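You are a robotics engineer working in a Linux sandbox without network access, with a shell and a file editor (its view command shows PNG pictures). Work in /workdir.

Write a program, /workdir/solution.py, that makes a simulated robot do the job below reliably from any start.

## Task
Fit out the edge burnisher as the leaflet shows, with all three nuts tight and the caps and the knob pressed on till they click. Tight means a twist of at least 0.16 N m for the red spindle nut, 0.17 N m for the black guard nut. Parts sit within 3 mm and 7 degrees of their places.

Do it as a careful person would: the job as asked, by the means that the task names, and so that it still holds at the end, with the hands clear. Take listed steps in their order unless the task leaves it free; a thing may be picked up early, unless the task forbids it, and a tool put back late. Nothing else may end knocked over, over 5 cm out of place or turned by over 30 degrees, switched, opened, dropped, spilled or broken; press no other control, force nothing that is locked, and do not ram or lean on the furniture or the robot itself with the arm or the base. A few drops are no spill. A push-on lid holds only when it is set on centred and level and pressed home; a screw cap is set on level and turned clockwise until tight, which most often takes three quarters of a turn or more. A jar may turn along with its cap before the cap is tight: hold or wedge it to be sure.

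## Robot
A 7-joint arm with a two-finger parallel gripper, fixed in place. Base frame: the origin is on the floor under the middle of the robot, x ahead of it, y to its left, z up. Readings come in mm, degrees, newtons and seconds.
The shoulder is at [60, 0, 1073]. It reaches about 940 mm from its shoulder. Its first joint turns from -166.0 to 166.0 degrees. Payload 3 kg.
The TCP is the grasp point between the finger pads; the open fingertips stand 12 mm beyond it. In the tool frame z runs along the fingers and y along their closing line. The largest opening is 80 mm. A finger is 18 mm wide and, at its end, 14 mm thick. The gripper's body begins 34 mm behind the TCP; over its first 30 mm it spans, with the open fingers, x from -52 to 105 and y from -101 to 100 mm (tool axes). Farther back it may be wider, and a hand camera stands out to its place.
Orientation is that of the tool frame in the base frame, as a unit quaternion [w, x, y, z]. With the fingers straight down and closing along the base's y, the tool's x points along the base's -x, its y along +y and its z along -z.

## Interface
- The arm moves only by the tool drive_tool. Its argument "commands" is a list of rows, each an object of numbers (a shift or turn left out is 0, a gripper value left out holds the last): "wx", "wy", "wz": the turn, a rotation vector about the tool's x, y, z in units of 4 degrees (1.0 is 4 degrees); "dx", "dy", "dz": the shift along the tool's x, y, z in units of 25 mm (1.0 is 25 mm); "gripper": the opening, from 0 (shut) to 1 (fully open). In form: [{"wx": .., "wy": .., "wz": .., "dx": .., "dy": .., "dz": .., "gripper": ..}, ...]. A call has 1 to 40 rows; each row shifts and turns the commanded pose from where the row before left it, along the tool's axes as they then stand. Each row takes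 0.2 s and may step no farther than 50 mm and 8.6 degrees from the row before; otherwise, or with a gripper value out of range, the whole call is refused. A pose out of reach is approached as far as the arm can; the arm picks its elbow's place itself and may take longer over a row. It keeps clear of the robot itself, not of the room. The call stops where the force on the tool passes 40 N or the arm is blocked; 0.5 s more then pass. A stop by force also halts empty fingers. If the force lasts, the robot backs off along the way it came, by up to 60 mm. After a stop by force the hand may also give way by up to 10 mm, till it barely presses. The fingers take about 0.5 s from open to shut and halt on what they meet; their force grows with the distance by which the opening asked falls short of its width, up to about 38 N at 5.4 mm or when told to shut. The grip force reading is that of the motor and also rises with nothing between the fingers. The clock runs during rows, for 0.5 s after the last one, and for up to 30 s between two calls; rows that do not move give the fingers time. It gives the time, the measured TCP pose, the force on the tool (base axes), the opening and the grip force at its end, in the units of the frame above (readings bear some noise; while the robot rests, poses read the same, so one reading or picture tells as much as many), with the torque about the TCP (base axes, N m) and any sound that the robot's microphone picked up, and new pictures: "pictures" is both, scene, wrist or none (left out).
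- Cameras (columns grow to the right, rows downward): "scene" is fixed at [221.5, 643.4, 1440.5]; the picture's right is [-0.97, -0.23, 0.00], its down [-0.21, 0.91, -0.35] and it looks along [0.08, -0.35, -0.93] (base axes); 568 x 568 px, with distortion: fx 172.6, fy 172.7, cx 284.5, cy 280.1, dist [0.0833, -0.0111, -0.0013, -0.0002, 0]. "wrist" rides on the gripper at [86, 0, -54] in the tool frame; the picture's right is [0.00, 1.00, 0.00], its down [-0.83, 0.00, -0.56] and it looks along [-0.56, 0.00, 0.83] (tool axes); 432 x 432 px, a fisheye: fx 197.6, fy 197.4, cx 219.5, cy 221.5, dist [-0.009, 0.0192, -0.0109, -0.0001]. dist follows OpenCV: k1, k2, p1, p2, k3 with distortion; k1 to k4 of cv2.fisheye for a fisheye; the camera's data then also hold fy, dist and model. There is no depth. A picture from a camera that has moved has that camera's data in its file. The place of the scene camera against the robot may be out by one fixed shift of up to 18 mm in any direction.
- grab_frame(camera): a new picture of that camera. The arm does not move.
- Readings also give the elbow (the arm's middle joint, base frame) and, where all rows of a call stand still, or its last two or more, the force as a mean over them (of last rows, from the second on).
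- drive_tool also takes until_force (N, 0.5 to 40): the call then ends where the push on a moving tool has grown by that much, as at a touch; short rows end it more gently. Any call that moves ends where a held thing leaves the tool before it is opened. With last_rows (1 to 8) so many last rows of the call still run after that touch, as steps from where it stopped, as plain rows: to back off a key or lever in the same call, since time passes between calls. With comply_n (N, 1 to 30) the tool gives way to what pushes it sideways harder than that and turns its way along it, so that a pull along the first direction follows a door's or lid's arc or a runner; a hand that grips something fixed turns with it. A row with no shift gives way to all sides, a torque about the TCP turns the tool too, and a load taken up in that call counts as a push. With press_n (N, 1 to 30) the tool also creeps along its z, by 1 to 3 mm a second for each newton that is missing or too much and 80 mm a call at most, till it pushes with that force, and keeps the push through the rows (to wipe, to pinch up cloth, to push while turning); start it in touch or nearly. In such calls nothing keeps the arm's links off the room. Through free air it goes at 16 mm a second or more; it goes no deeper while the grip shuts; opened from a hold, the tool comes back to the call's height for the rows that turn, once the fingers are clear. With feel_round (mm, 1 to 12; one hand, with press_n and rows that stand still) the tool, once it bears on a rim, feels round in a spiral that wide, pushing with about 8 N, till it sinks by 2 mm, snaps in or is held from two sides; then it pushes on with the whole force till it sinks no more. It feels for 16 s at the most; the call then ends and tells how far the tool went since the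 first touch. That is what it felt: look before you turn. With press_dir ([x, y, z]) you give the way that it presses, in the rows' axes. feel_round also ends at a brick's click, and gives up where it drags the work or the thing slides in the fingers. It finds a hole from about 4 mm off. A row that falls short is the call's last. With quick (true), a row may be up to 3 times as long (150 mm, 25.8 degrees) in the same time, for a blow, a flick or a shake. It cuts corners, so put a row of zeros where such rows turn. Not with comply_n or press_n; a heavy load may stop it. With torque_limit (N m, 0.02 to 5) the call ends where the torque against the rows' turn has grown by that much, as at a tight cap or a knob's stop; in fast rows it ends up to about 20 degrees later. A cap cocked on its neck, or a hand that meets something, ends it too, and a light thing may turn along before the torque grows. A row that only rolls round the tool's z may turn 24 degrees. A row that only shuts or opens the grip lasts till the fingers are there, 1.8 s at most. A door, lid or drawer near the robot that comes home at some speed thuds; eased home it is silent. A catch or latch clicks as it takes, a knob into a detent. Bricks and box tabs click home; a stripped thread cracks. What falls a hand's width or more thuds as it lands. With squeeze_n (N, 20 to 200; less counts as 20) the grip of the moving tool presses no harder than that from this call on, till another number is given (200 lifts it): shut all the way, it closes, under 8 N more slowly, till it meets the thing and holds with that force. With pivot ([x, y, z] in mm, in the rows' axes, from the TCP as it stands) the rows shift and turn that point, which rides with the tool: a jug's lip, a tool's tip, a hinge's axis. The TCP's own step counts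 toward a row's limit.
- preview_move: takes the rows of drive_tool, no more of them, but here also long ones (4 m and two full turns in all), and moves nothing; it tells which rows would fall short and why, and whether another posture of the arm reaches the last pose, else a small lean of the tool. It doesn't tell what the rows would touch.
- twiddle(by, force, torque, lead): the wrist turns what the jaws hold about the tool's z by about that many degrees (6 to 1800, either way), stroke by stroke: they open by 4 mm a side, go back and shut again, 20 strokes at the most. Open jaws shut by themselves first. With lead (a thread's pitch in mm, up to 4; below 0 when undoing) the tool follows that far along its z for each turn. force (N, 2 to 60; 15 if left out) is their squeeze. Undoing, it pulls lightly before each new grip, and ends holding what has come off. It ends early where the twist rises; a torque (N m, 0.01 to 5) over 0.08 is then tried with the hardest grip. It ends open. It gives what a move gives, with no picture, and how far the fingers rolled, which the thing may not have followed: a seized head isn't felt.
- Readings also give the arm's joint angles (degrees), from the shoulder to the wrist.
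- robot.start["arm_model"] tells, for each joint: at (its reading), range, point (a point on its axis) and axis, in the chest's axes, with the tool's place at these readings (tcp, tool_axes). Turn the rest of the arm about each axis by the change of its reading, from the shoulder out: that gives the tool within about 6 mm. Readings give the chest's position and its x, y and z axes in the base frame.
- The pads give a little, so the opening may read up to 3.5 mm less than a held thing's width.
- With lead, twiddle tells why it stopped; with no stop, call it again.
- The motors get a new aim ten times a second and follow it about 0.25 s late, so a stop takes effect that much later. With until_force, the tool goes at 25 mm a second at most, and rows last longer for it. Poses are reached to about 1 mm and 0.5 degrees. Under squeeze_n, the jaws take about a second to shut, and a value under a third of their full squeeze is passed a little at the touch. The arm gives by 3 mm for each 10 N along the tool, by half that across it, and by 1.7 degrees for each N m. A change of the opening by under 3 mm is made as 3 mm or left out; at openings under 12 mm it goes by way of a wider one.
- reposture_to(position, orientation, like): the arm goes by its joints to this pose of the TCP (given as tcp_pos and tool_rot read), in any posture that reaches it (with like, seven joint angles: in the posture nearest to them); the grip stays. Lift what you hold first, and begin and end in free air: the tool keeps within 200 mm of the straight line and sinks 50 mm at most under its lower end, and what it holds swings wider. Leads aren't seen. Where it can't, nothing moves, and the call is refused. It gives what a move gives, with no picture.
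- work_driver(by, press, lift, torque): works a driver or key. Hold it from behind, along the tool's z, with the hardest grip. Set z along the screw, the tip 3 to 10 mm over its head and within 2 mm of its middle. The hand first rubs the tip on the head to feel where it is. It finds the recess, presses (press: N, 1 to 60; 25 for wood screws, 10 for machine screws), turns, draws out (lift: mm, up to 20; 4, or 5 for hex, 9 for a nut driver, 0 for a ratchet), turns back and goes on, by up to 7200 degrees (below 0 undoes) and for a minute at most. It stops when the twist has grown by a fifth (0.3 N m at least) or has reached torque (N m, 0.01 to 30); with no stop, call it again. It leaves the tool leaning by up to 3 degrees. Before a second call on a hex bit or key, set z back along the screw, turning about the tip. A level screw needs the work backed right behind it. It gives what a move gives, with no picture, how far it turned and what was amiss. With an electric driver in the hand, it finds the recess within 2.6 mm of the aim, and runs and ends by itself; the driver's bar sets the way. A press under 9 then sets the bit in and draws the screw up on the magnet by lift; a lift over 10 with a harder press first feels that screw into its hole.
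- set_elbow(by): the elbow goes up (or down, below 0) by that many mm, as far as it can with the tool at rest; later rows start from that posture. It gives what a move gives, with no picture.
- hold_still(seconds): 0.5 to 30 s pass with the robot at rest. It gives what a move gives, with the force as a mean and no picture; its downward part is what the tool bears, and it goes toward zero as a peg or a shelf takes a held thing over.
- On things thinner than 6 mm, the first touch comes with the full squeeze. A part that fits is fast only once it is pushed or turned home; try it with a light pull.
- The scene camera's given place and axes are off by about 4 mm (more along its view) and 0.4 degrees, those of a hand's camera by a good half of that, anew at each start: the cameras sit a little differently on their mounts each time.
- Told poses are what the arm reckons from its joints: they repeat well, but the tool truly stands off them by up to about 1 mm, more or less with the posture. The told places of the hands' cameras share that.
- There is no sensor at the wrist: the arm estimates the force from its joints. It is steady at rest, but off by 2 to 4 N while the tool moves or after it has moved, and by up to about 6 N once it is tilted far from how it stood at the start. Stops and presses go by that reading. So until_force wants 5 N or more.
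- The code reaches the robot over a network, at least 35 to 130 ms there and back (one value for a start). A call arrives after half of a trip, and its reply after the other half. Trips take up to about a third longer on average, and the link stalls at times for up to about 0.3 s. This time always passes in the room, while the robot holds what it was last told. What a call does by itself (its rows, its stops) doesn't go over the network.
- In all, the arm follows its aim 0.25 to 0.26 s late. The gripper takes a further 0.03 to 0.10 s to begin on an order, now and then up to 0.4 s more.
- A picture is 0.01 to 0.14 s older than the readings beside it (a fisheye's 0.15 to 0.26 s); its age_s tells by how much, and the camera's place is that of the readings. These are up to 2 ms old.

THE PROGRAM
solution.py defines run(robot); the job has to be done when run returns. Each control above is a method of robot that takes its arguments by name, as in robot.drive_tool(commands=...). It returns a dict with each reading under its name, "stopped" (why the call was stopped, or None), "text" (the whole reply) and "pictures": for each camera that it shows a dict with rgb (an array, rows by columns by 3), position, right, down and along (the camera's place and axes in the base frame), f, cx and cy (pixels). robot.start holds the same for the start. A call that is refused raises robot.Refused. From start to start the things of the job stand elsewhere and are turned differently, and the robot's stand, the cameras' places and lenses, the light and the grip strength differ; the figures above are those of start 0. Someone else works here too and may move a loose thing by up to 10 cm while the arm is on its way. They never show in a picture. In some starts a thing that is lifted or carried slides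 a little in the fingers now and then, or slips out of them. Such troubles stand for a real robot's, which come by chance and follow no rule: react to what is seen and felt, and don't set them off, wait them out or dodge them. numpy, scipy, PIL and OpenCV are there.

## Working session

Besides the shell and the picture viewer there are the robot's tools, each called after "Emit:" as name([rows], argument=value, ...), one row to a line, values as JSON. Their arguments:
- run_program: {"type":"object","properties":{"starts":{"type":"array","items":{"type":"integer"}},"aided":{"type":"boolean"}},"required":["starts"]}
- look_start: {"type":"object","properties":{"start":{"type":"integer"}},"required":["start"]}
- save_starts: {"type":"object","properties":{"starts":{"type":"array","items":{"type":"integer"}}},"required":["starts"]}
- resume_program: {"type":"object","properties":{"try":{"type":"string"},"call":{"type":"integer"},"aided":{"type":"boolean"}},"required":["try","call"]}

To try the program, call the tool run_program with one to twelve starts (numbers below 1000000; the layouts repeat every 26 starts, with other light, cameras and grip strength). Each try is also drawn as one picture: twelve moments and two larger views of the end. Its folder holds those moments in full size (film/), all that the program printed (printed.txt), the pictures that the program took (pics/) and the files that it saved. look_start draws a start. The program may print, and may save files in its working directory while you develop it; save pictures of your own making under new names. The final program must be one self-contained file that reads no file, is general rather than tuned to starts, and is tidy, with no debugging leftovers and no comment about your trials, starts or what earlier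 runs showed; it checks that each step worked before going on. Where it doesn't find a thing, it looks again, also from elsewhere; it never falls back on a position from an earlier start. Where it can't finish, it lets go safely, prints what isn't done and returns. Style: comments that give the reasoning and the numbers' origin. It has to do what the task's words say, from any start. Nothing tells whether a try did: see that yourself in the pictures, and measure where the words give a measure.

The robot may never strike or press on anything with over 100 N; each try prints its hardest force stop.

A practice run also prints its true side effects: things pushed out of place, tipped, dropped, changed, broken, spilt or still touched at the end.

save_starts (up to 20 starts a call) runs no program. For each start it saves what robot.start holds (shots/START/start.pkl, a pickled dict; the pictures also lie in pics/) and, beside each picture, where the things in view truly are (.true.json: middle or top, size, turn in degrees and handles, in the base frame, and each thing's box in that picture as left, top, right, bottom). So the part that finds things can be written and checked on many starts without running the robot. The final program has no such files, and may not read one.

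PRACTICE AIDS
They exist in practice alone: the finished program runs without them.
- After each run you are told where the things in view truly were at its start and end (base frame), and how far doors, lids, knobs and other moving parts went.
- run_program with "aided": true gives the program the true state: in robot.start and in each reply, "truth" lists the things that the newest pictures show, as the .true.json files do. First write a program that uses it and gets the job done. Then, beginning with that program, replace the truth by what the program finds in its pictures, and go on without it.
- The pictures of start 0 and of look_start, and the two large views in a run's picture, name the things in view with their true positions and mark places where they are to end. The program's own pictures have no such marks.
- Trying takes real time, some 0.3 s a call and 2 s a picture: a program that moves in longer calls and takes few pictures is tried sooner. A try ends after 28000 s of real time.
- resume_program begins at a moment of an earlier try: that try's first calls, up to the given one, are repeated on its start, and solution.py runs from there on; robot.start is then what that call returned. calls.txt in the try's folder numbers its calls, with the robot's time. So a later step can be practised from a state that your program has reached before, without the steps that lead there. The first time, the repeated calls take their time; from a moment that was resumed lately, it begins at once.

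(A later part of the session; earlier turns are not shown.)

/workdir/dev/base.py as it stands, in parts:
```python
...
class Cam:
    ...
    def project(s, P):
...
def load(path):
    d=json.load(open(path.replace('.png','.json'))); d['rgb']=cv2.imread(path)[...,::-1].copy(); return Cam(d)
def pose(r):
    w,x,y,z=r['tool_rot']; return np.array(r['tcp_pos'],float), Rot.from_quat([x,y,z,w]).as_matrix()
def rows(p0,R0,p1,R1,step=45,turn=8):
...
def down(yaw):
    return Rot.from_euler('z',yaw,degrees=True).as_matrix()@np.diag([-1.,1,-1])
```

Emit:
run_program(starts=[0], aided=true)

```text
start 0: the program ran to its end; ended at 19 s after 33 calls; force stops 0; side effects: none; picture: runs/002_start0/film.png
truly, at the start (base frame, mm): steel drive collar middle [521.0, 209.0, 745.0], turned -31.0 degrees; white felt wheel middle [315.0, 477.0, 748.0], turned 31.0 degrees; brass wheel spacer middle [150.0, 783.0, 745.0], turned -28.0 degrees; dark wide-groove wheel middle [400.0, 409.0, 751.0], turned 95.0 degrees; pale three-groove wheel middle [213.0, 500.0, 751.0], turned -117.0 degrees; black top flange middle [380.0, 313.0, 744.0], turned 64.0 degrees; grey dust pan middle [442.0, 687.0, 757.0], turned -47.0 degrees; yellow guard middle [776.0, 376.0, 786.0], turned -41.0 degrees; steel guide axle middle [867.0, 169.0, 773.0], turned -64.0 degrees; white guide spool middle [634.0, 589.0, 756.0], turned -153.0 degrees; steel guide axle middle [642.0, 18.0, 773.0], turned -50.0 degrees; white guide spool middle [595.0, 252.0, 756.0], turned -173.0 degrees; brass wax socket middle [708.0, 20.0, 758.0], turned 76.0 degrees; orange wax stick middle [672.0, 188.0, 766.0], turned 105.0 degrees; red spindle nut middle [300.0, 573.0, 747.0], turned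 13.0 degrees; black guard nut middle [864.0, 77.0, 747.0], turned -113.0 degrees
truly, at the end (base frame, mm): steel drive collar middle [521.0, 209.0, 745.0], turned -31.0 degrees; white felt wheel middle [315.0, 477.0, 748.0], turned 31.0 degrees; brass wheel spacer middle [150.0, 783.0, 745.0], turned -28.0 degrees; dark wide-groove wheel middle [400.0, 409.0, 751.0], turned 95.0 degrees; pale three-groove wheel middle [213.0, 500.0, 751.0], turned -117.0 degrees; black top flange middle [380.0, 313.0, 744.0], turned 64.0 degrees; grey dust pan middle [442.0, 687.0, 757.0], turned -47.0 degrees; yellow guard middle [776.0, 376.0, 786.0], turned -41.0 degrees; steel guide axle middle [867.0, 169.0, 773.0], turned -64.0 degrees; white guide spool middle [634.0, 589.0, 756.0], turned -153.0 degrees; white guide spool middle [595.0, 252.0, 756.0], turned -173.0 degrees; brass wax socket middle [708.0, 20.0, 758.0], turned 76.0 degrees; orange wax stick middle [672.0, 188.0, 766.0], turned 105.0 degrees; red spindle nut middle [300.0, 573.0, 747.0], turned 13.0 degrees; blue axle cap middle [410.0, 276.0, 746.0], turned 175.0 degrees; black guard nut middle [864.0, 77.0, 747.0], turned -113.0 degrees
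, 753.0]}]}
[498. 403. 940.] [497.4, 403.2, 939.3] None
{'stopped': None, 'text': 'taken', 'taken': '', 'truth': [{'name': 'steel drive collar', 'centre': [521.0, 209.0, 745.0], 'size': [36.0, 36.0, 10.0], 'yaw': -31.0, 'tilt': 0, 'foot_top_z': [740.0, 750.0]}, {'name': 'white felt wheel', 'centre': [315.0, 477.0, 748.0], 'size': [56.0, 56.0, 16.0], 'yaw': 31.0, 'tilt': 0, 'foot_top_z': [740.0, 756.0]}, {'name': 'brass wheel spacer', 'centre': [150.0, 783.0, 745.0], 'size': [24.0, 23.0, 10.0], 'yaw': -28.0, 'tilt': 0, 'foot_top_z': [740.0, 750.0]}, {'name': 'dark wide-groove wheel', 'centre': [400.0, 409.0, 751.0], 'size': [54.0, 54.0, 22.0], 'yaw': 95.0, 'tilt': 0, 'foot_top_z': [740.0, 762.0]}, {'name': 'pale three-groove wheel', 'centre': [213.0, 500.0, 751.0], 'size': [46.0, 46.0, 22.0], 'yaw': -117.0, 'tilt': 0, 'foot_top_z': [740.0, 762.0]}, {'name': 'black top flange', 'centre': [380.0, 313.0, 744.0], 'size': [32.0, 32.0, 9.0], 'yaw': 64.0, 'tilt': 0, 'foot_top_z': [740.0, 749.0]}, {'name': 'grey dust pan', 'centre': [442.0, 687.0, 757.0], 'size': [80.0, 103.0, 34.0], 'yaw': -47.0, 'tilt': 0, 'foot_top_z': [740.0, 774.0]}, {'name': 'yellow guard', 'centre': [776.0, 376.0, 786.0], 'size': [170.0, 30.0, 92.0], 'yaw': -41.0, 'tilt': 0, 'foot_top_z': [740.0, 832.0]}, {'name': 'steel guide axle', 'centre': [867.0, 169.0, 773.0], 'size': [18.0, 18.0, 67.0], 'yaw': -64.0, 'tilt': 0, 'foot_top_z': [740.0, 807.0]}, {'name': 'white guide spool', 'centre': [634.0, 589.0, 756.0], 'size': [26.0, 25.0, 32.0], 'yaw': -153.0, 'tilt': 0, 'foot_top_z': [740.0, 772.0]}, {'name': 'steel guide axle', 'centre': [642.0, 18.0, 773.0], 'size': [18.0, 18.0, 67.0], 'yaw': -50.0, 'tilt': 0, 'foot_top_z': [740.0, 807.0]}, {'name': 'white guide spool', 'centre': [595.0, 252.0, 756.0], 'size':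 [26.0, 25.0, 32.0], 'yaw': -173.0, 'tilt': 0, 'foot_top_z': [740.0, 772.0]}, {'name': 'brass wax socket', 'centre': [708.0, 20.0, 758.0], 'size': [28.0, 28.0, 36.0], 'yaw': 76.0, 'tilt': 0, 'foot_top_z': [740.0, 776.0]}, {'name': 'orange wax stick', 'centre': [672.0, 188.0, 766.0], 'size': [21.0, 21.0, 52.0], 'yaw': 105.0, 'tilt': 0, 'foot_top_z': [740.0, 792.0]}, {'name': 'red spindle nut', 'centre': [300.0, 573.0, 747.0], 'size': [30.0, 30.0, 15.0], 'yaw': 13.0, 'tilt': 0, 'foot_top_z': [740.0, 755.0]}, {'name': 'blue axle cap', 'centre': [410.0, 276.0, 746.0], 'size': [16.0, 16.0, 13.0], 'yaw': 175.0, 'tilt': 0, 'foot_top_z': [740.0, 753.0]}]}
[411. 336. 820.] [410.2, 336.2, 820.6] None
```

```bash
cd /workdir; ls runs/* runs/002_start0/*; cut -c1-250 runs/002_start0/printed.txt | grep -v stopped; grep -m1 tcp_pos runs/002_start0/printed.txt | cut -c1-1500; head -5 runs/002_start0/calls.txt | cut -c1-300
python3 -c "
import cv2,numpy as np,glob
fs=sorted(glob.glob('runs/002_start0/pics/*wrist.png')); print(fs)
ims=[cv2.imread(f) for f in fs][-16:]
cv2.imwrite('/tmp/a.png',np.vstack([np.hstack(ims[i:i+4]) for i in range(0,16,4)]))
"
```

```text
runs/002_start0/calls.txt
runs/002_start0/film.png
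runs/002_start0/printed.txt
runs/002_start0/solution.py

runs/002_start0:
calls.txt
film
film.png
pics
printed.txt
solution.py

runs/002_start0/film:
00_0s.png
01_0s.png
02_6s.png
03_6s.png
04_6s.png
05_11s.png
06_11s.png
07_16s.png
08_16s.png
09_16s.png
10_19s.png
11_19s.png

runs/002_start0/pics:
000_scene.json
000_scene.png
000_wrist.json
000_wrist.png
002_wrist.json
002_wrist.png
004_wrist.json
004_wrist.png
006_wrist.json
006_wrist.png
009_wrist.json
009_wrist.png
011_wrist.json
011_wrist.png
013_wrist.json
013_wrist.png
015_wrist.json
015_wrist.png
017_wrist.json
017_wrist.png
019_wrist.json
019_wrist.png
022_wrist.json
022_wrist.png
024_wrist.json
024_wrist.png
026_wrist.json
026_wrist.png
028_wrist.json
028_wrist.png
032_wrist.json
032_wrist.png
034_wrist.json
034_wrist.png
036_wrist.json
036_wrist.png
/workdir/runs/002_start0 3.13.15 (main, Aug  5 2026, 12:25:43) [GCC 15.3.0] ['.link', 'solution.py', 'printed.txt', 'pics'] True
[-0.68804444 -0.53234286  0.49217421]
[[-0.55925855 -0.61193116 -0.55925855]
 [-0.43270067  0.79091103 -0.43270067]
 [ 0.70710678  0.         -0.70710678]]
[ 664.  568. 1012.] [526.6, 473.1, 1056.5] None
[ 722.  803. 1054.] [526.8, 472.9, 1056.5] None
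[ 784.  724. 1054.] [526.7, 472.9, 1056.6] None
[ 845.  644. 1054.] [526.8, 472.9, 1056.6] None
[ 906.  565. 1054.] [526.6, 473.0, 1056.8] None
[875. 541. 985.] [527.1, 472.3, 1055.8] None
[814. 620. 985.] [527.1, 472.2, 1055.9] None
[752. 699. 985.] [527.1, 472.1, 1055.0] None
[691. 779. 985.] [527.0, 472.2, 1054.8] None
[660. 754. 915.] [526.8, 473.4, 1053.5] None
[721. 675. 915.] [526.9, 473.0, 1052.7] None
[782. 596. 915.] [527.8, 473.5, 1051.8] None
[844. 517. 915.] [528.3, 472.7, 1050.9] None
[ 664.  568. 1012.] [528.7, 472.7, 1049.1] None
[545. 440. 990.] [544.8, 439.6, 991.0] None
[498. 403. 940.] [497.4, 403.2, 939.3] None
[411. 336. 820.] [410.2, 336.2, 820.6] None
{'stopped': None, 'text': "time: 3.0\ntcp_pos: [526.6, 473.1, 1056.5]\ntool_rot: [-0.247, -0.203, 0.944, -0.084]\ncontact_force: [2.1, 0.3, -0.3]\nwrist_torque: [-0.09, 0.32, -0.18]\ngripper_width: 79.9\ngrasp_force: 0.1\njoint angles: [35.7, 60.5, 26.5, 26.3, -13.1, 124.4, 26.4]\nelbow: [290.9, 212.1, 1163.9]\nout of reach, approached as far as the arm can: row 9 (row 9: the arm is stretched; short by 44.0 mm and 5.0 degrees)\njoints allow a turn about the tool's z of: [90.0, -240.0]\nchest position: [0.1, -0.0, 1073.0]\nchest axes: [[1.0, 0.0002, 0.0], [-0.0002, 1.0, 0.0], [0.0, 0.0, 1.0]]", 'time': 3.0, 'tcp_pos': [526.6, 473.1, 1056.5], 'tool_rot': [-0.247, -0.203, 0.944, -0.084], 'contact_force': [2.1, 0.3, -0.3], 'wrist_torque': [-0.09, 0.32, -0.18], 'gripper_width': 79.9, 'grasp_force': 0.1, 'joint angles': [35.7, 60.5, 26.5, 26.3, -13.1, 124.4, 26.4], 'elbow': [290.9, 212.1, 1163.9], 'out of reach, approached as far as the arm can': 'row 9 (row 9: the arm is stretched; short by 44.0 mm and 5.0 degrees)', "joints allow a turn about the tool's z of": [90.0, -240.0], 'chest position': [0.1, -0.0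, 1073.0], 'chest axes': [[1.0, 0.0002, 0.0], [-0.0002, 1.0, 0.0], [0.0, 0.0, 1.0]], 'truth': [{'name': 'steel drive collar', 'centre': [521.0, 209.0, 745.0], 'size': [36.0, 36.0, 10.0], 'yaw': -31.0, 'tilt': 0, 'foot_top_z': [740.0, 750.0]}, {'name': 'white felt wheel', 'centre': [315.0, 477.0, 748.0], 'size': [56.0, 56.0, 16.0], 'yaw': 31.0, 'tilt': 0, 'foot_top_z': [740.0, 756.
1 3.0 s drive_tool
2 3.1 s grab_frame
3 3.9 s drive_tool
4 4.0 s grab_frame
5 4.7 s drive_tool
['runs/002_start0/pics/000_wrist.png', 'runs/002_start0/pics/002_wrist.png', 'runs/002_start0/pics/004_wrist.png', 'runs/002_start0/pics/006_wrist.png', 'runs/002_start0/pics/009_wrist.png', 'runs/002_start0/pics/011_wrist.png', 'runs/002_start0/pics/013_wrist.png', 'runs/002_start0/pics/015_wrist.png', 'runs/002_start0/pics/017_wrist.png', 'runs/002_start0/pics/019_wrist.png', 'runs/002_start0/pics/022_wrist.png', 'runs/002_start0/pics/024_wrist.png', 'runs/002_start0/pics/026_wrist.png', 'runs/002_start0/pics/028_wrist.png', 'runs/002_start0/pics/032_wrist.png', 'runs/002_start0/pics/034_wrist.png', 'runs/002_start0/pics/036_wrist.png']
```

View /tmp/a.png

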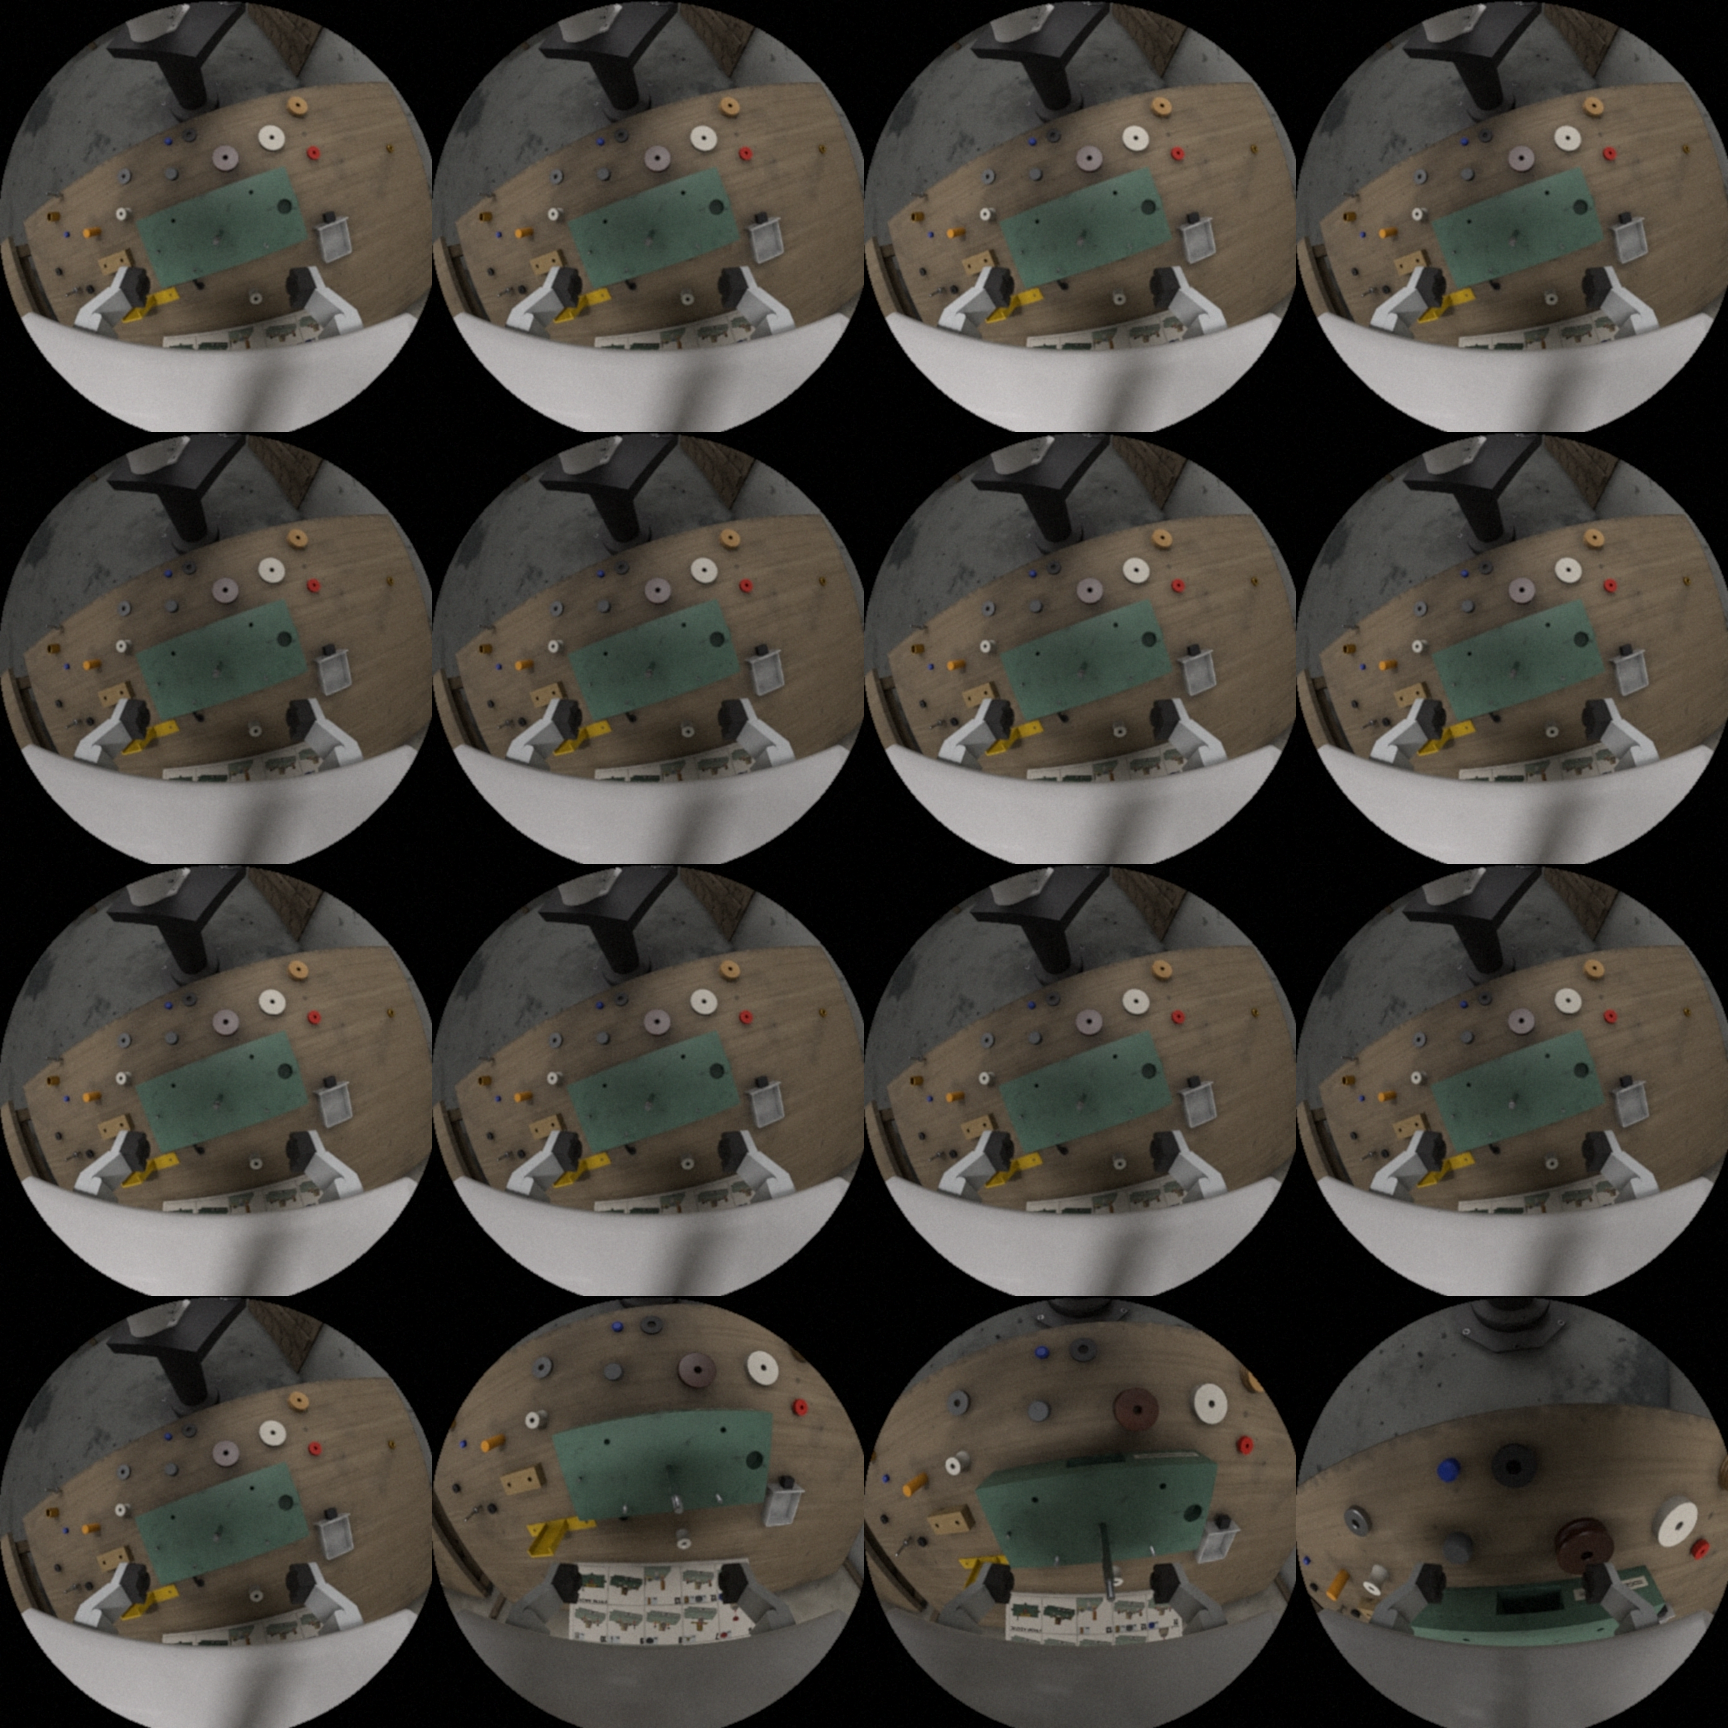

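```bash
cd /workdir && cat > solution.py <<'EOF'
import sys; sys.path.insert(0,'/workdir/dev')
from base import *
import time
def run(robot):
    st={'r':robot.start}
    def go(p,R,pic='none'):
        p0,R0=pose(st['r']); t=time.time()
        r=robot.drive_tool(commands=rows(p0,R0,np.array(p,float),R)+[{}],pictures=pic); st['r']=r
        print(np.round(p),r['tcp_pos'],r['stopped'],round(time.time()-t,2))
        return r
    u=np.array([.612,-.791,0]); n=np.array([.791,.612,0]); z=np.array([0,0,1.])
    o=np.array([595,780,740.]); v=(155*n+274*z)/315; N=np.cross(u,v)
    yaw=math.degrees(math.atan2(n[1],n[0]))
    R=down(yaw)@Rot.from_euler('y',-45,degrees=True).as_matrix()
    r=go(o+u*210+v*220+N*150,R,'wrist')
    for b,As in ((220,(60,160,260,360)),(140,(360,260,160,60)),(60,(60,160,260,360))):
        for a in As:
            go(o+u*a+v*(b+50)+N*50,R,'wrist')
    go(o+u*210+v*200+N*200,R)
EOF
```

```text
(no output)
```

Emit:
run_program(starts=[0])

```text
start 0: the program ran to its end; ended at 23 s after 14 calls; force stops 0; side effects: none; picture: runs/003_start0/film.png
truly, at the start (base frame, mm): steel drive collar middle [521.0, 209.0, 745.0], turned -31.0 degrees; white felt wheel middle [315.0, 477.0, 748.0], turned 31.0 degrees; brass wheel spacer middle [150.0, 783.0, 745.0], turned -28.0 degrees; dark wide-groove wheel middle [400.0, 409.0, 751.0], turned 95.0 degrees; pale three-groove wheel middle [213.0, 500.0, 751.0], turned -117.0 degrees; black top flange middle [380.0, 313.0, 744.0], turned 64.0 degrees; grey dust pan middle [442.0, 687.0, 757.0], turned -47.0 degrees; yellow guard middle [776.0, 376.0, 786.0], turned -41.0 degrees; steel guide axle middle [867.0, 169.0, 773.0], turned -64.0 degrees; white guide spool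 middle [634.0, 589.0, 756.0], turned -153.0 degrees; steel guide axle middle [642.0, 18.0, 773.0], turned -50.0 degrees; white guide spool middle [595.0, 252.0, 756.0], turned -173.0 degrees; brass wax socket middle [708.0, 20.0, 758.0], turned 76.0 degrees; orange wax stick middle [672.0, 188.0, 766.0], turned 105.0 degrees; red spindle nut middle [300.0, 573.0, 747.0], turned 13.0 degrees; black guard nut middle [864.0, 77.0, 747.0], turned -113.0 degrees
truly, at the end (base frame, mm): steel drive collar middle [521.0, 209.0, 745.0], turned -31.0 degrees; white felt wheel middle [315.0, 477.0, 748.0], turned 31.0 degrees; brass wheel spacer middle [150.0, 783.0, 745.0], turned -28.0 degrees; dark wide-groove wheel middle [400.0, 409.0, 751.0], turned 95.0 degrees; pale three-groove wheel middle [213.0, 500.0, 751.0], turned -117.0 degrees; black top flange middle [380.0, 313.0, 744.0], turned 64.0 degrees; grey dust pan middle [442.0, 687.0, 757.0], turned -47.0 degrees; yellow guard middle [776.0, 376.0, 786.0], turned -41.0 degrees; white guide spool middle [634.0, 589.0, 756.0], turned -153.0 degrees; brass wax socket middle [708.0, 20.0, 758.0], turned 76.0 degrees; red spindle nut middle [300.0, 573.0, 747.0], turned 13.0 degrees; grey speed knob middle [473.0, 318.0, 748.0], turned -159.0 degrees; leaflet middle [796.0, 670.0, 873.0], turned -51.0 degrees
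[ 706.  600. 1005.] [705.8, 600.7, 1004.5] None 1.53
[702. 787. 999.] [703.5, 664.8, 1002.8] None 0.81
[764. 708. 999.] [704.4, 663.9, 1003.5] None 0.62
[825. 629. 999.] [704.4, 663.9, 1003.4] None 0.75
[886. 550. 999.] [712.8, 656.9, 1003.3] None 0.92
[855. 526. 930.] [760.2, 608.6, 977.6] None 1.03
[794. 605. 930.] [761.4, 607.1, 975.4] None 0.66
[732. 684. 930.] [755.9, 612.9, 970.3] None 0.87
[671. 763. 930.] [749.1, 620.3, 967.6] None 0.89
[640. 739. 860.] [713.9, 653.9, 936.3] None 1.23
[701. 660. 860.] [705.1, 656.4, 888.2] None 0.78
[763. 581. 860.] [761.9, 580.7, 860.9] None 0.86
[824. 502. 860.] [823.5, 502.8, 859.6] None 1.03
[ 664.  568. 1012.] [664.9, 567.4, 1013.1] None 0.68
```

```bash
cd /workdir; cat > dev/leaf.py <<'EOF'
import sys; sys.path.insert(0,'/workdir/dev')
from base import *
import glob
u=np.array([.612,-.791,0]); n=np.array([.791,.612,0]); z=np.array([0,0,1.])
o=np.array([595,780,740.]); v=(155*n+274*z)/315
fs=sorted(glob.glob('runs/003_start0/pics/*wrist.png'))
A,B=np.meshgrid(np.arange(-20,440,.25),np.arange(330,-20,-.25))
P=o+A[...,None]*u+B[...,None]*v
for i in (1,5,10,11,12,13):
    c=load(fs[i]); m=c.project(P).astype(np.float32)
    im=cv2.remap(c.rgb,m[...,0],m[...,1],cv2.INTER_CUBIC)
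    im=np.clip(im*1.7,0,255).astype(np.uint8)
    cv2.imwrite(f'/tmp/l{i}.png',im[...,::-1])
EOF
python3 dev/leaf.py
```

```text
(no output)
```

View /tmp/l5.png

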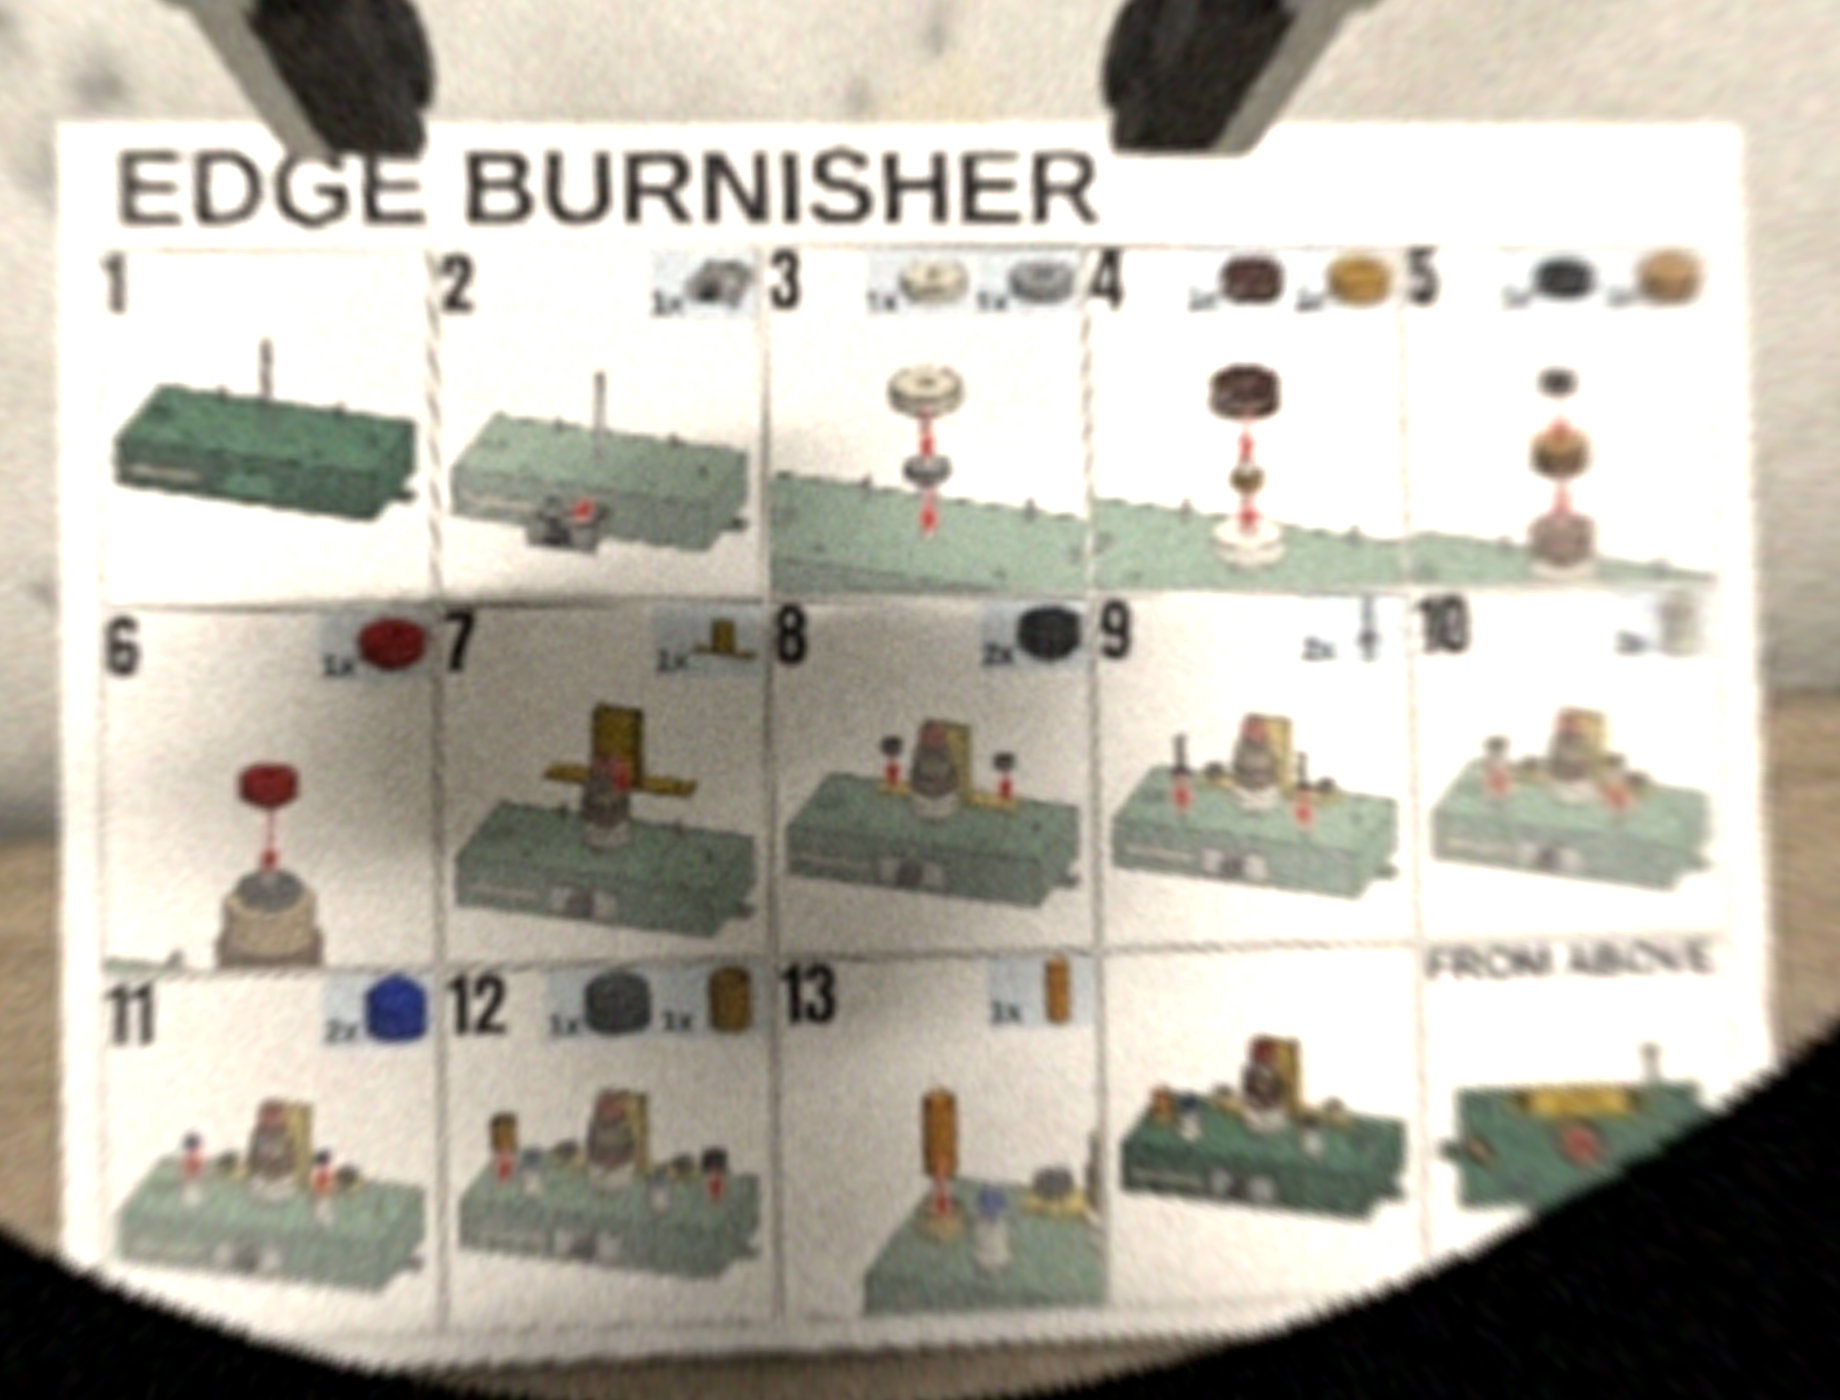

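View /workdir/runs/003_start0/film.png

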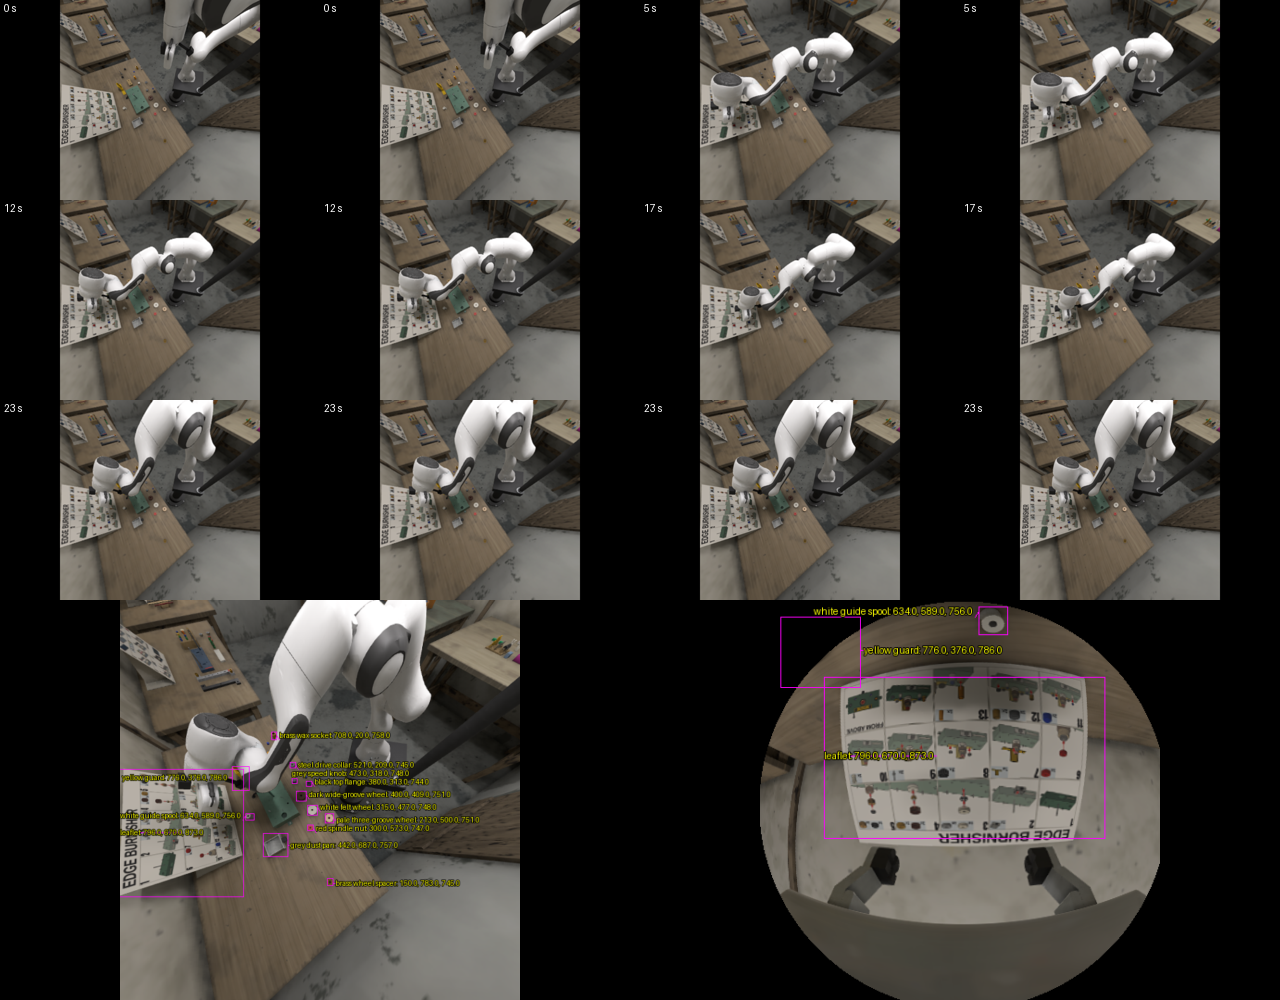

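```bash
cd /workdir; python3 -c "
import cv2,numpy as np
a=cv2.imread('/tmp/l11.png')[500:1400,0:1100]; b=cv2.imread('/tmp/l13.png')[500:1400,1000:1840]
cv2.imwrite('/tmp/a.png',np.hstack([a,b]))"
```

```text
(no output)
```

View /tmp/a.png

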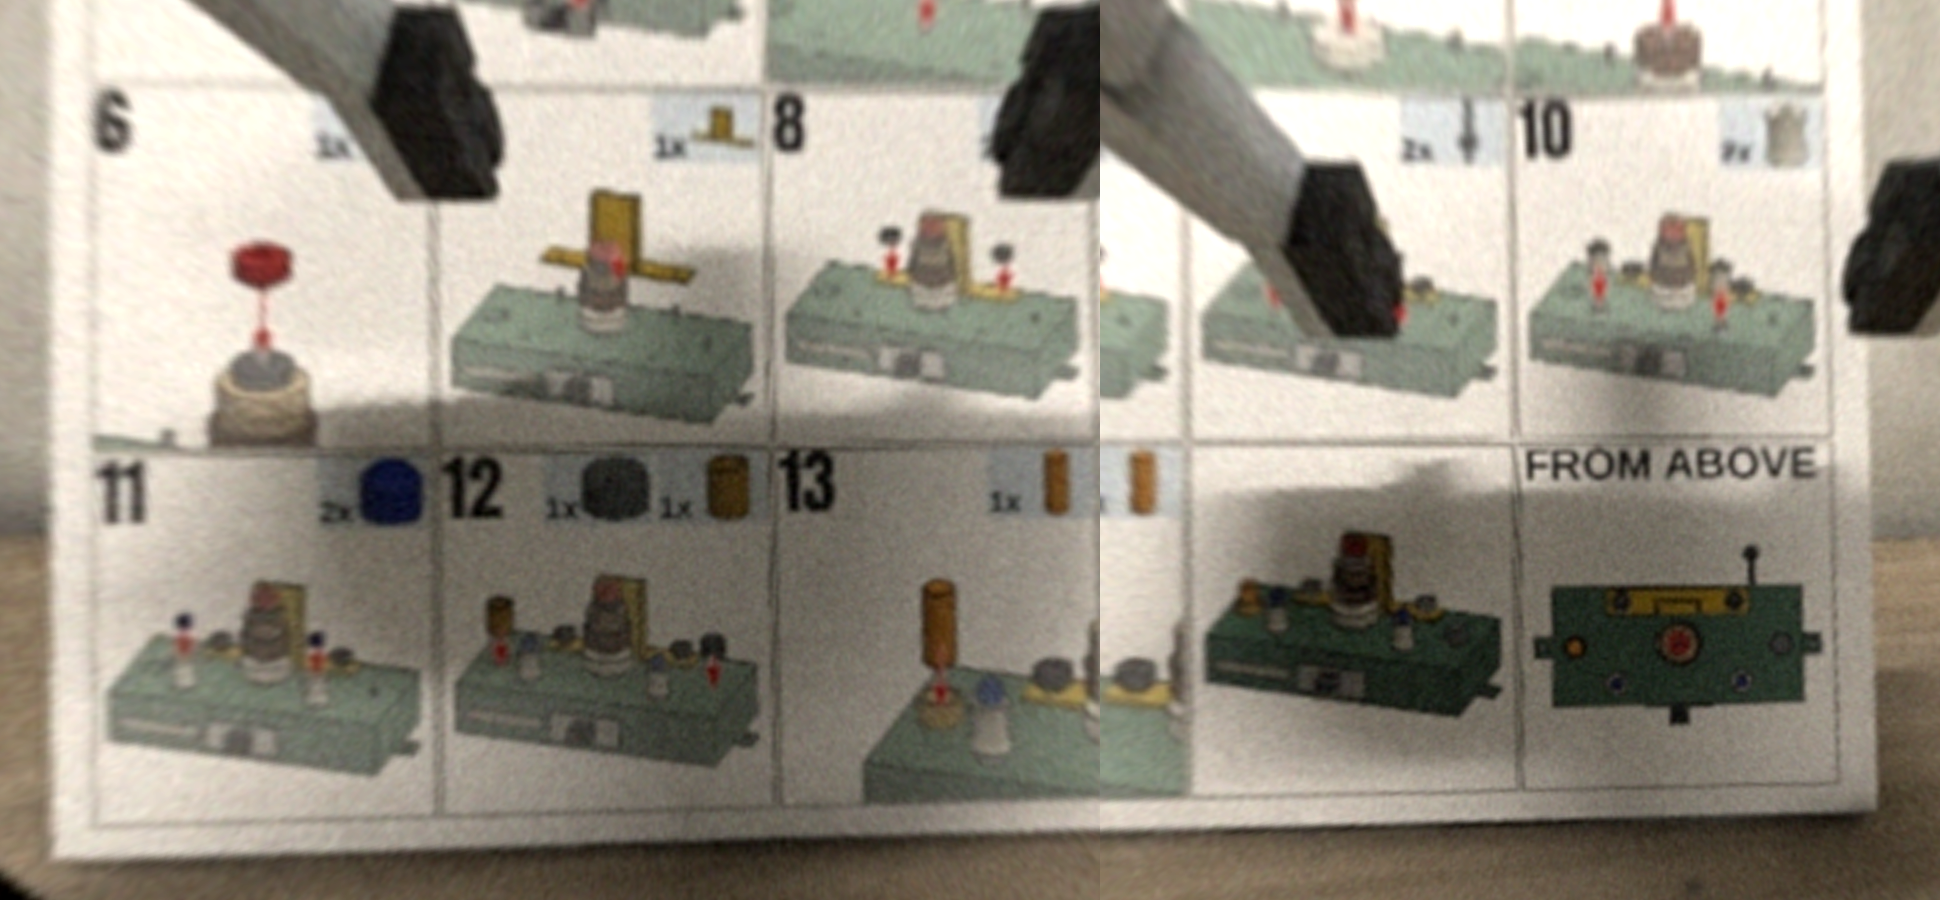

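```bash
cd /workdir && cat > solution.py <<'EOF'
import sys; sys.path.insert(0,'/workdir/dev')
from base import *
import time
def run(robot):
    st={'r':robot.start}; T={}
    def note(r):
        for t in r.get('truth',[]): T[(t['name'],tuple(t['centre']))]=t
    def go(p,R,pic='none',extra=0,**k):
        p0,R0=pose(st['r']); t=time.time(); p=np.array(p,float)
        rr=rows(p0,R0,p,R,**k)+[{}]*extra
        r=robot.drive_tool(commands=rr,pictures=pic); st['r']=r; note(r)
        q,Q=pose(r)
        print(np.round(p-p0,1),'err',np.round(q-p,1),np.round(np.degrees(Rot.from_matrix(Q@R.T).as_rotvec()),2),r['contact_force'],r['stopped'],r['joint angles'],r['time'],round(time.time()-t,2))
        return r
    def raw(rr,**k):
        r=robot.drive_tool(commands=rr,**k); st['r']=r
        print('raw',r['tcp_pos'],r['tool_rot'],r['contact_force'],r['time'])
    u=np.array([.612,-.791,0]); n=np.array([.791,.612,0]); z=np.array([0,0,1.])
    yaw=math.degrees(math.atan2(n[1],n[0])); c=np.array([545,440,740.]); R=down(yaw)
    go(c+z*250,R)
    for i in range(3): raw([{}])
    for i in range(3): go(c+z*250,R)
    for d in ([5,0,0],[5,5,0],[5,5,-5],[0,0,0],[.5,0,0],[1,0,0],[1.5,0,0],[1,0,0],[.5,0,0],[0,0,0]): go(c+z*250+d,R)
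    for i in range(4): raw([{'dx':.02}])
    for i in range(4): raw([{'dy':.02}])
    go(c+z*250+u*100,R); raw([{}]*5); go(c+z*250+u*100,R)
    go(c+z*250-u*100,R,step=15); raw([{}]*5); go(c+z*250-u*100,R)
    print(robot.preview_move(commands=[{'dx':-30}]))
    print(robot.preview_move(commands=[{'dx':-1}]))
    print(robot.hold_still(seconds=.5)['text'])
    for y in (-90,-45,0,45,90,135,180):
        go(c+z*200,down(yaw+y),'wrist',2)
    go(c+z*250,down(yaw+90))
    go(c+z*250,down(yaw))
    for a in (-200,-100,100,200,330):
        go(c+z*130+u*a-n*30,R,'wrist',2) if abs(a)>150 else go(c+z*200+u*a,R,'wrist',2)
        go(pose(st['r'])[0]*[1,1,0]+z*990,R)
    go([760,200,900],down(15),'wrist',2)
    go([700,60,850],down(5),'wrist',2)
    for k in sorted(T): print(T[k])
EOF
```

```text
(no output)
```

Emit:
run_program(starts=[0], aided=true)

```text
start 0: the program ran to its end; ended at 72 s after 55 calls; force stops 0; side effects: none; picture: runs/004_start0/film.png
truly, at the start (base frame, mm): steel drive collar middle [521.0, 209.0, 745.0], turned -31.0 degrees; white felt wheel middle [315.0, 477.0, 748.0], turned 31.0 degrees; brass wheel spacer middle [150.0, 783.0, 745.0], turned -28.0 degrees; dark wide-groove wheel middle [400.0, 409.0, 751.0], turned 95.0 degrees; pale three-groove wheel middle [213.0, 500.0, 751.0], turned -117.0 degrees; black top flange middle [380.0, 313.0, 744.0], turned 64.0 degrees; grey dust pan middle [442.0, 687.0, 757.0], turned -47.0 degrees; yellow guard middle [776.0, 376.0, 786.0], turned -41.0 degrees; steel guide axle middle [867.0, 169.0, 773.0], turned -64.0 degrees; white guide spool middle [634.0, 589.0, 756.0], turned -153.0 degrees; steel guide axle middle [642.0, 18.0, 773.0], turned -50.0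 degrees; white guide spool middle [595.0, 252.0, 756.0], turned -173.0 degrees; brass wax socket middle [708.0, 20.0, 758.0], turned 76.0 degrees; orange wax stick middle [672.0, 188.0, 766.0], turned 105.0 degrees; red spindle nut middle [300.0, 573.0, 747.0], turned 13.0 degrees; black guard nut middle [864.0, 77.0, 747.0], turned -113.0 degrees
truly, at the end (base frame, mm): steel drive collar middle [521.0, 209.0, 745.0], turned -31.0 degrees; white felt wheel middle [315.0, 477.0, 748.0], turned 31.0 degrees; brass wheel spacer middle [150.0, 783.0, 745.0], turned -28.0 degrees; dark wide-groove wheel middle [400.0, 409.0, 751.0], turned 95.0 degrees; pale three-groove wheel middle [213.0, 500.0, 751.0], turned -117.0 degrees; black top flange middle [380.0, 313.0, 744.0], turned 64.0 degrees; grey dust pan middle [442.0, 687.0, 757.0], turned -47.0 degrees; yellow guard middle [776.0, 376.0, 786.0], turned -41.0 degrees; steel guide axle middle [867.0, 169.0, 773.0], turned -64.0 degrees; white guide spool middle [634.0, 589.0, 756.0], turned -153.0 degrees; steel guide axle middle [642.0, 18.0, 773.0], turned -50.0 degrees; white guide spool middle [595.0, 252.0, 756.0], turned -173.0 degrees; brass wax socket middle [708.0, 20.0, 758.0], turned 76.0 degrees; orange wax stick middle [672.0, 188.0, 766.0], turned 105.0 degrees; red spindle nut middle [300.0, 573.0, 747.0], turned 13.0 degrees; black guard nut middle [864.0, 77.0, 747.0], turned -113.0 degrees
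, -25.6, 44.0, 16.1] 71.5 0.93
{'name': 'black guard nut', 'centre': [864.0, 77.0, 747.0], 'size': [25.0, 25.0, 15.0], 'yaw': -113.0, 'tilt': 0, 'foot_top_z': [740.0, 755.0]}
{'name': 'black top flange', 'centre': [380.0, 313.0, 744.0], 'size': [32.0, 32.0, 9.0], 'yaw': 64.0, 'tilt': 0, 'foot_top_z': [740.0, 749.0]}
{'name': 'blue axle cap', 'centre': [410.0, 276.0, 746.0], 'size': [16.0, 16.0, 13.0], 'yaw': 175.0, 'tilt': 0, 'foot_top_z': [740.0, 753.0]}
{'name': 'brass wax socket', 'centre': [708.0, 20.0, 758.0], 'size': [28.0, 28.0, 36.0], 'yaw': 76.0, 'tilt': 0, 'foot_top_z': [740.0, 776.0]}
{'name': 'brass wheel spacer', 'centre': [150.0, 783.0, 745.0], 'size': [24.0, 23.0, 10.0], 'yaw': -28.0, 'tilt': 0, 'foot_top_z': [740.0, 750.0]}
{'name': 'dark wide-groove wheel', 'centre': [400.0, 409.0, 751.0], 'size': [54.0, 54.0, 22.0], 'yaw': 95.0, 'tilt': 0, 'foot_top_z': [740.0, 762.0]}
{'name': 'grey dust pan', 'centre': [442.0, 687.0, 757.0], 'size': [80.0, 103.0, 34.0], 'yaw': -47.0, 'tilt': 0, 'foot_top_z': [740.0, 774.0]}
{'name': 'orange wax stick', 'centre': [672.0, 188.0, 766.0], 'size': [21.0, 21.0, 52.0], 'yaw': 105.0, 'tilt': 0, 'foot_top_z': [740.0, 792.0]}
{'name': 'pale three-groove wheel', 'centre': [213.0, 500.0, 751.0], 'size': [46.0, 46.0, 22.0], 'yaw': -117.0, 'tilt': 0, 'foot_top_z': [740.0, 762.0]}
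{'name': 'red spindle nut', 'centre': [300.0, 573.0, 747.0], 'size': [30.0, 30.0, 15.0], 'yaw': 13.0, 'tilt': 0, 'foot_top_z': [740.0, 755.0]}
{'name': 'steel drive collar', 'centre': [521.0, 209.0, 745.0], 'size': [36.0, 36.0, 10.0], 'yaw': -31.0, 'tilt': 0, 'foot_top_z': [740.0, 750.0]}
{'name': 'steel guide axle', 'centre': [642.0, 18.0, 773.0], 'size': [18.0, 18.0, 67.0], 'yaw': -50.0, 'tilt': 0, 'foot_top_z': [740.0, 807.0]}
{'name': 'steel guide axle', 'centre': [867.0, 169.0, 773.0], 'size': [18.0, 18.0, 67.0], 'yaw': -64.0, 'tilt': 0, 'foot_top_z': [740.0, 807.0]}
{'name': 'white felt wheel', 'centre': [315.0, 477.0, 748.0], 'size': [56.0, 56.0, 16.0], 'yaw': 31.0, 'tilt': 0, 'foot_top_z': [740.0, 756.0]}
{'name': 'white guide spool', 'centre': [595.0, 252.0, 756.0], 'size': [26.0, 25.0, 32.0], 'yaw': -173.0, 'tilt': 0, 'foot_top_z': [740.0, 772.0]}
{'name': 'white guide spool', 'centre': [634.0, 589.0, 756.0], 'size': [26.0, 25.0, 32.0], 'yaw': -153.0, 'tilt': 0, 'foot_top_z': [740.0, 772.0]}
{'name': 'yellow guard', 'centre': [776.0, 376.0, 786.0], 'size': [170.0, 30.0, 92.0], 'yaw': -41.0, 'tilt': 0, 'foot_top_z': [740.0, 832.0]}
```

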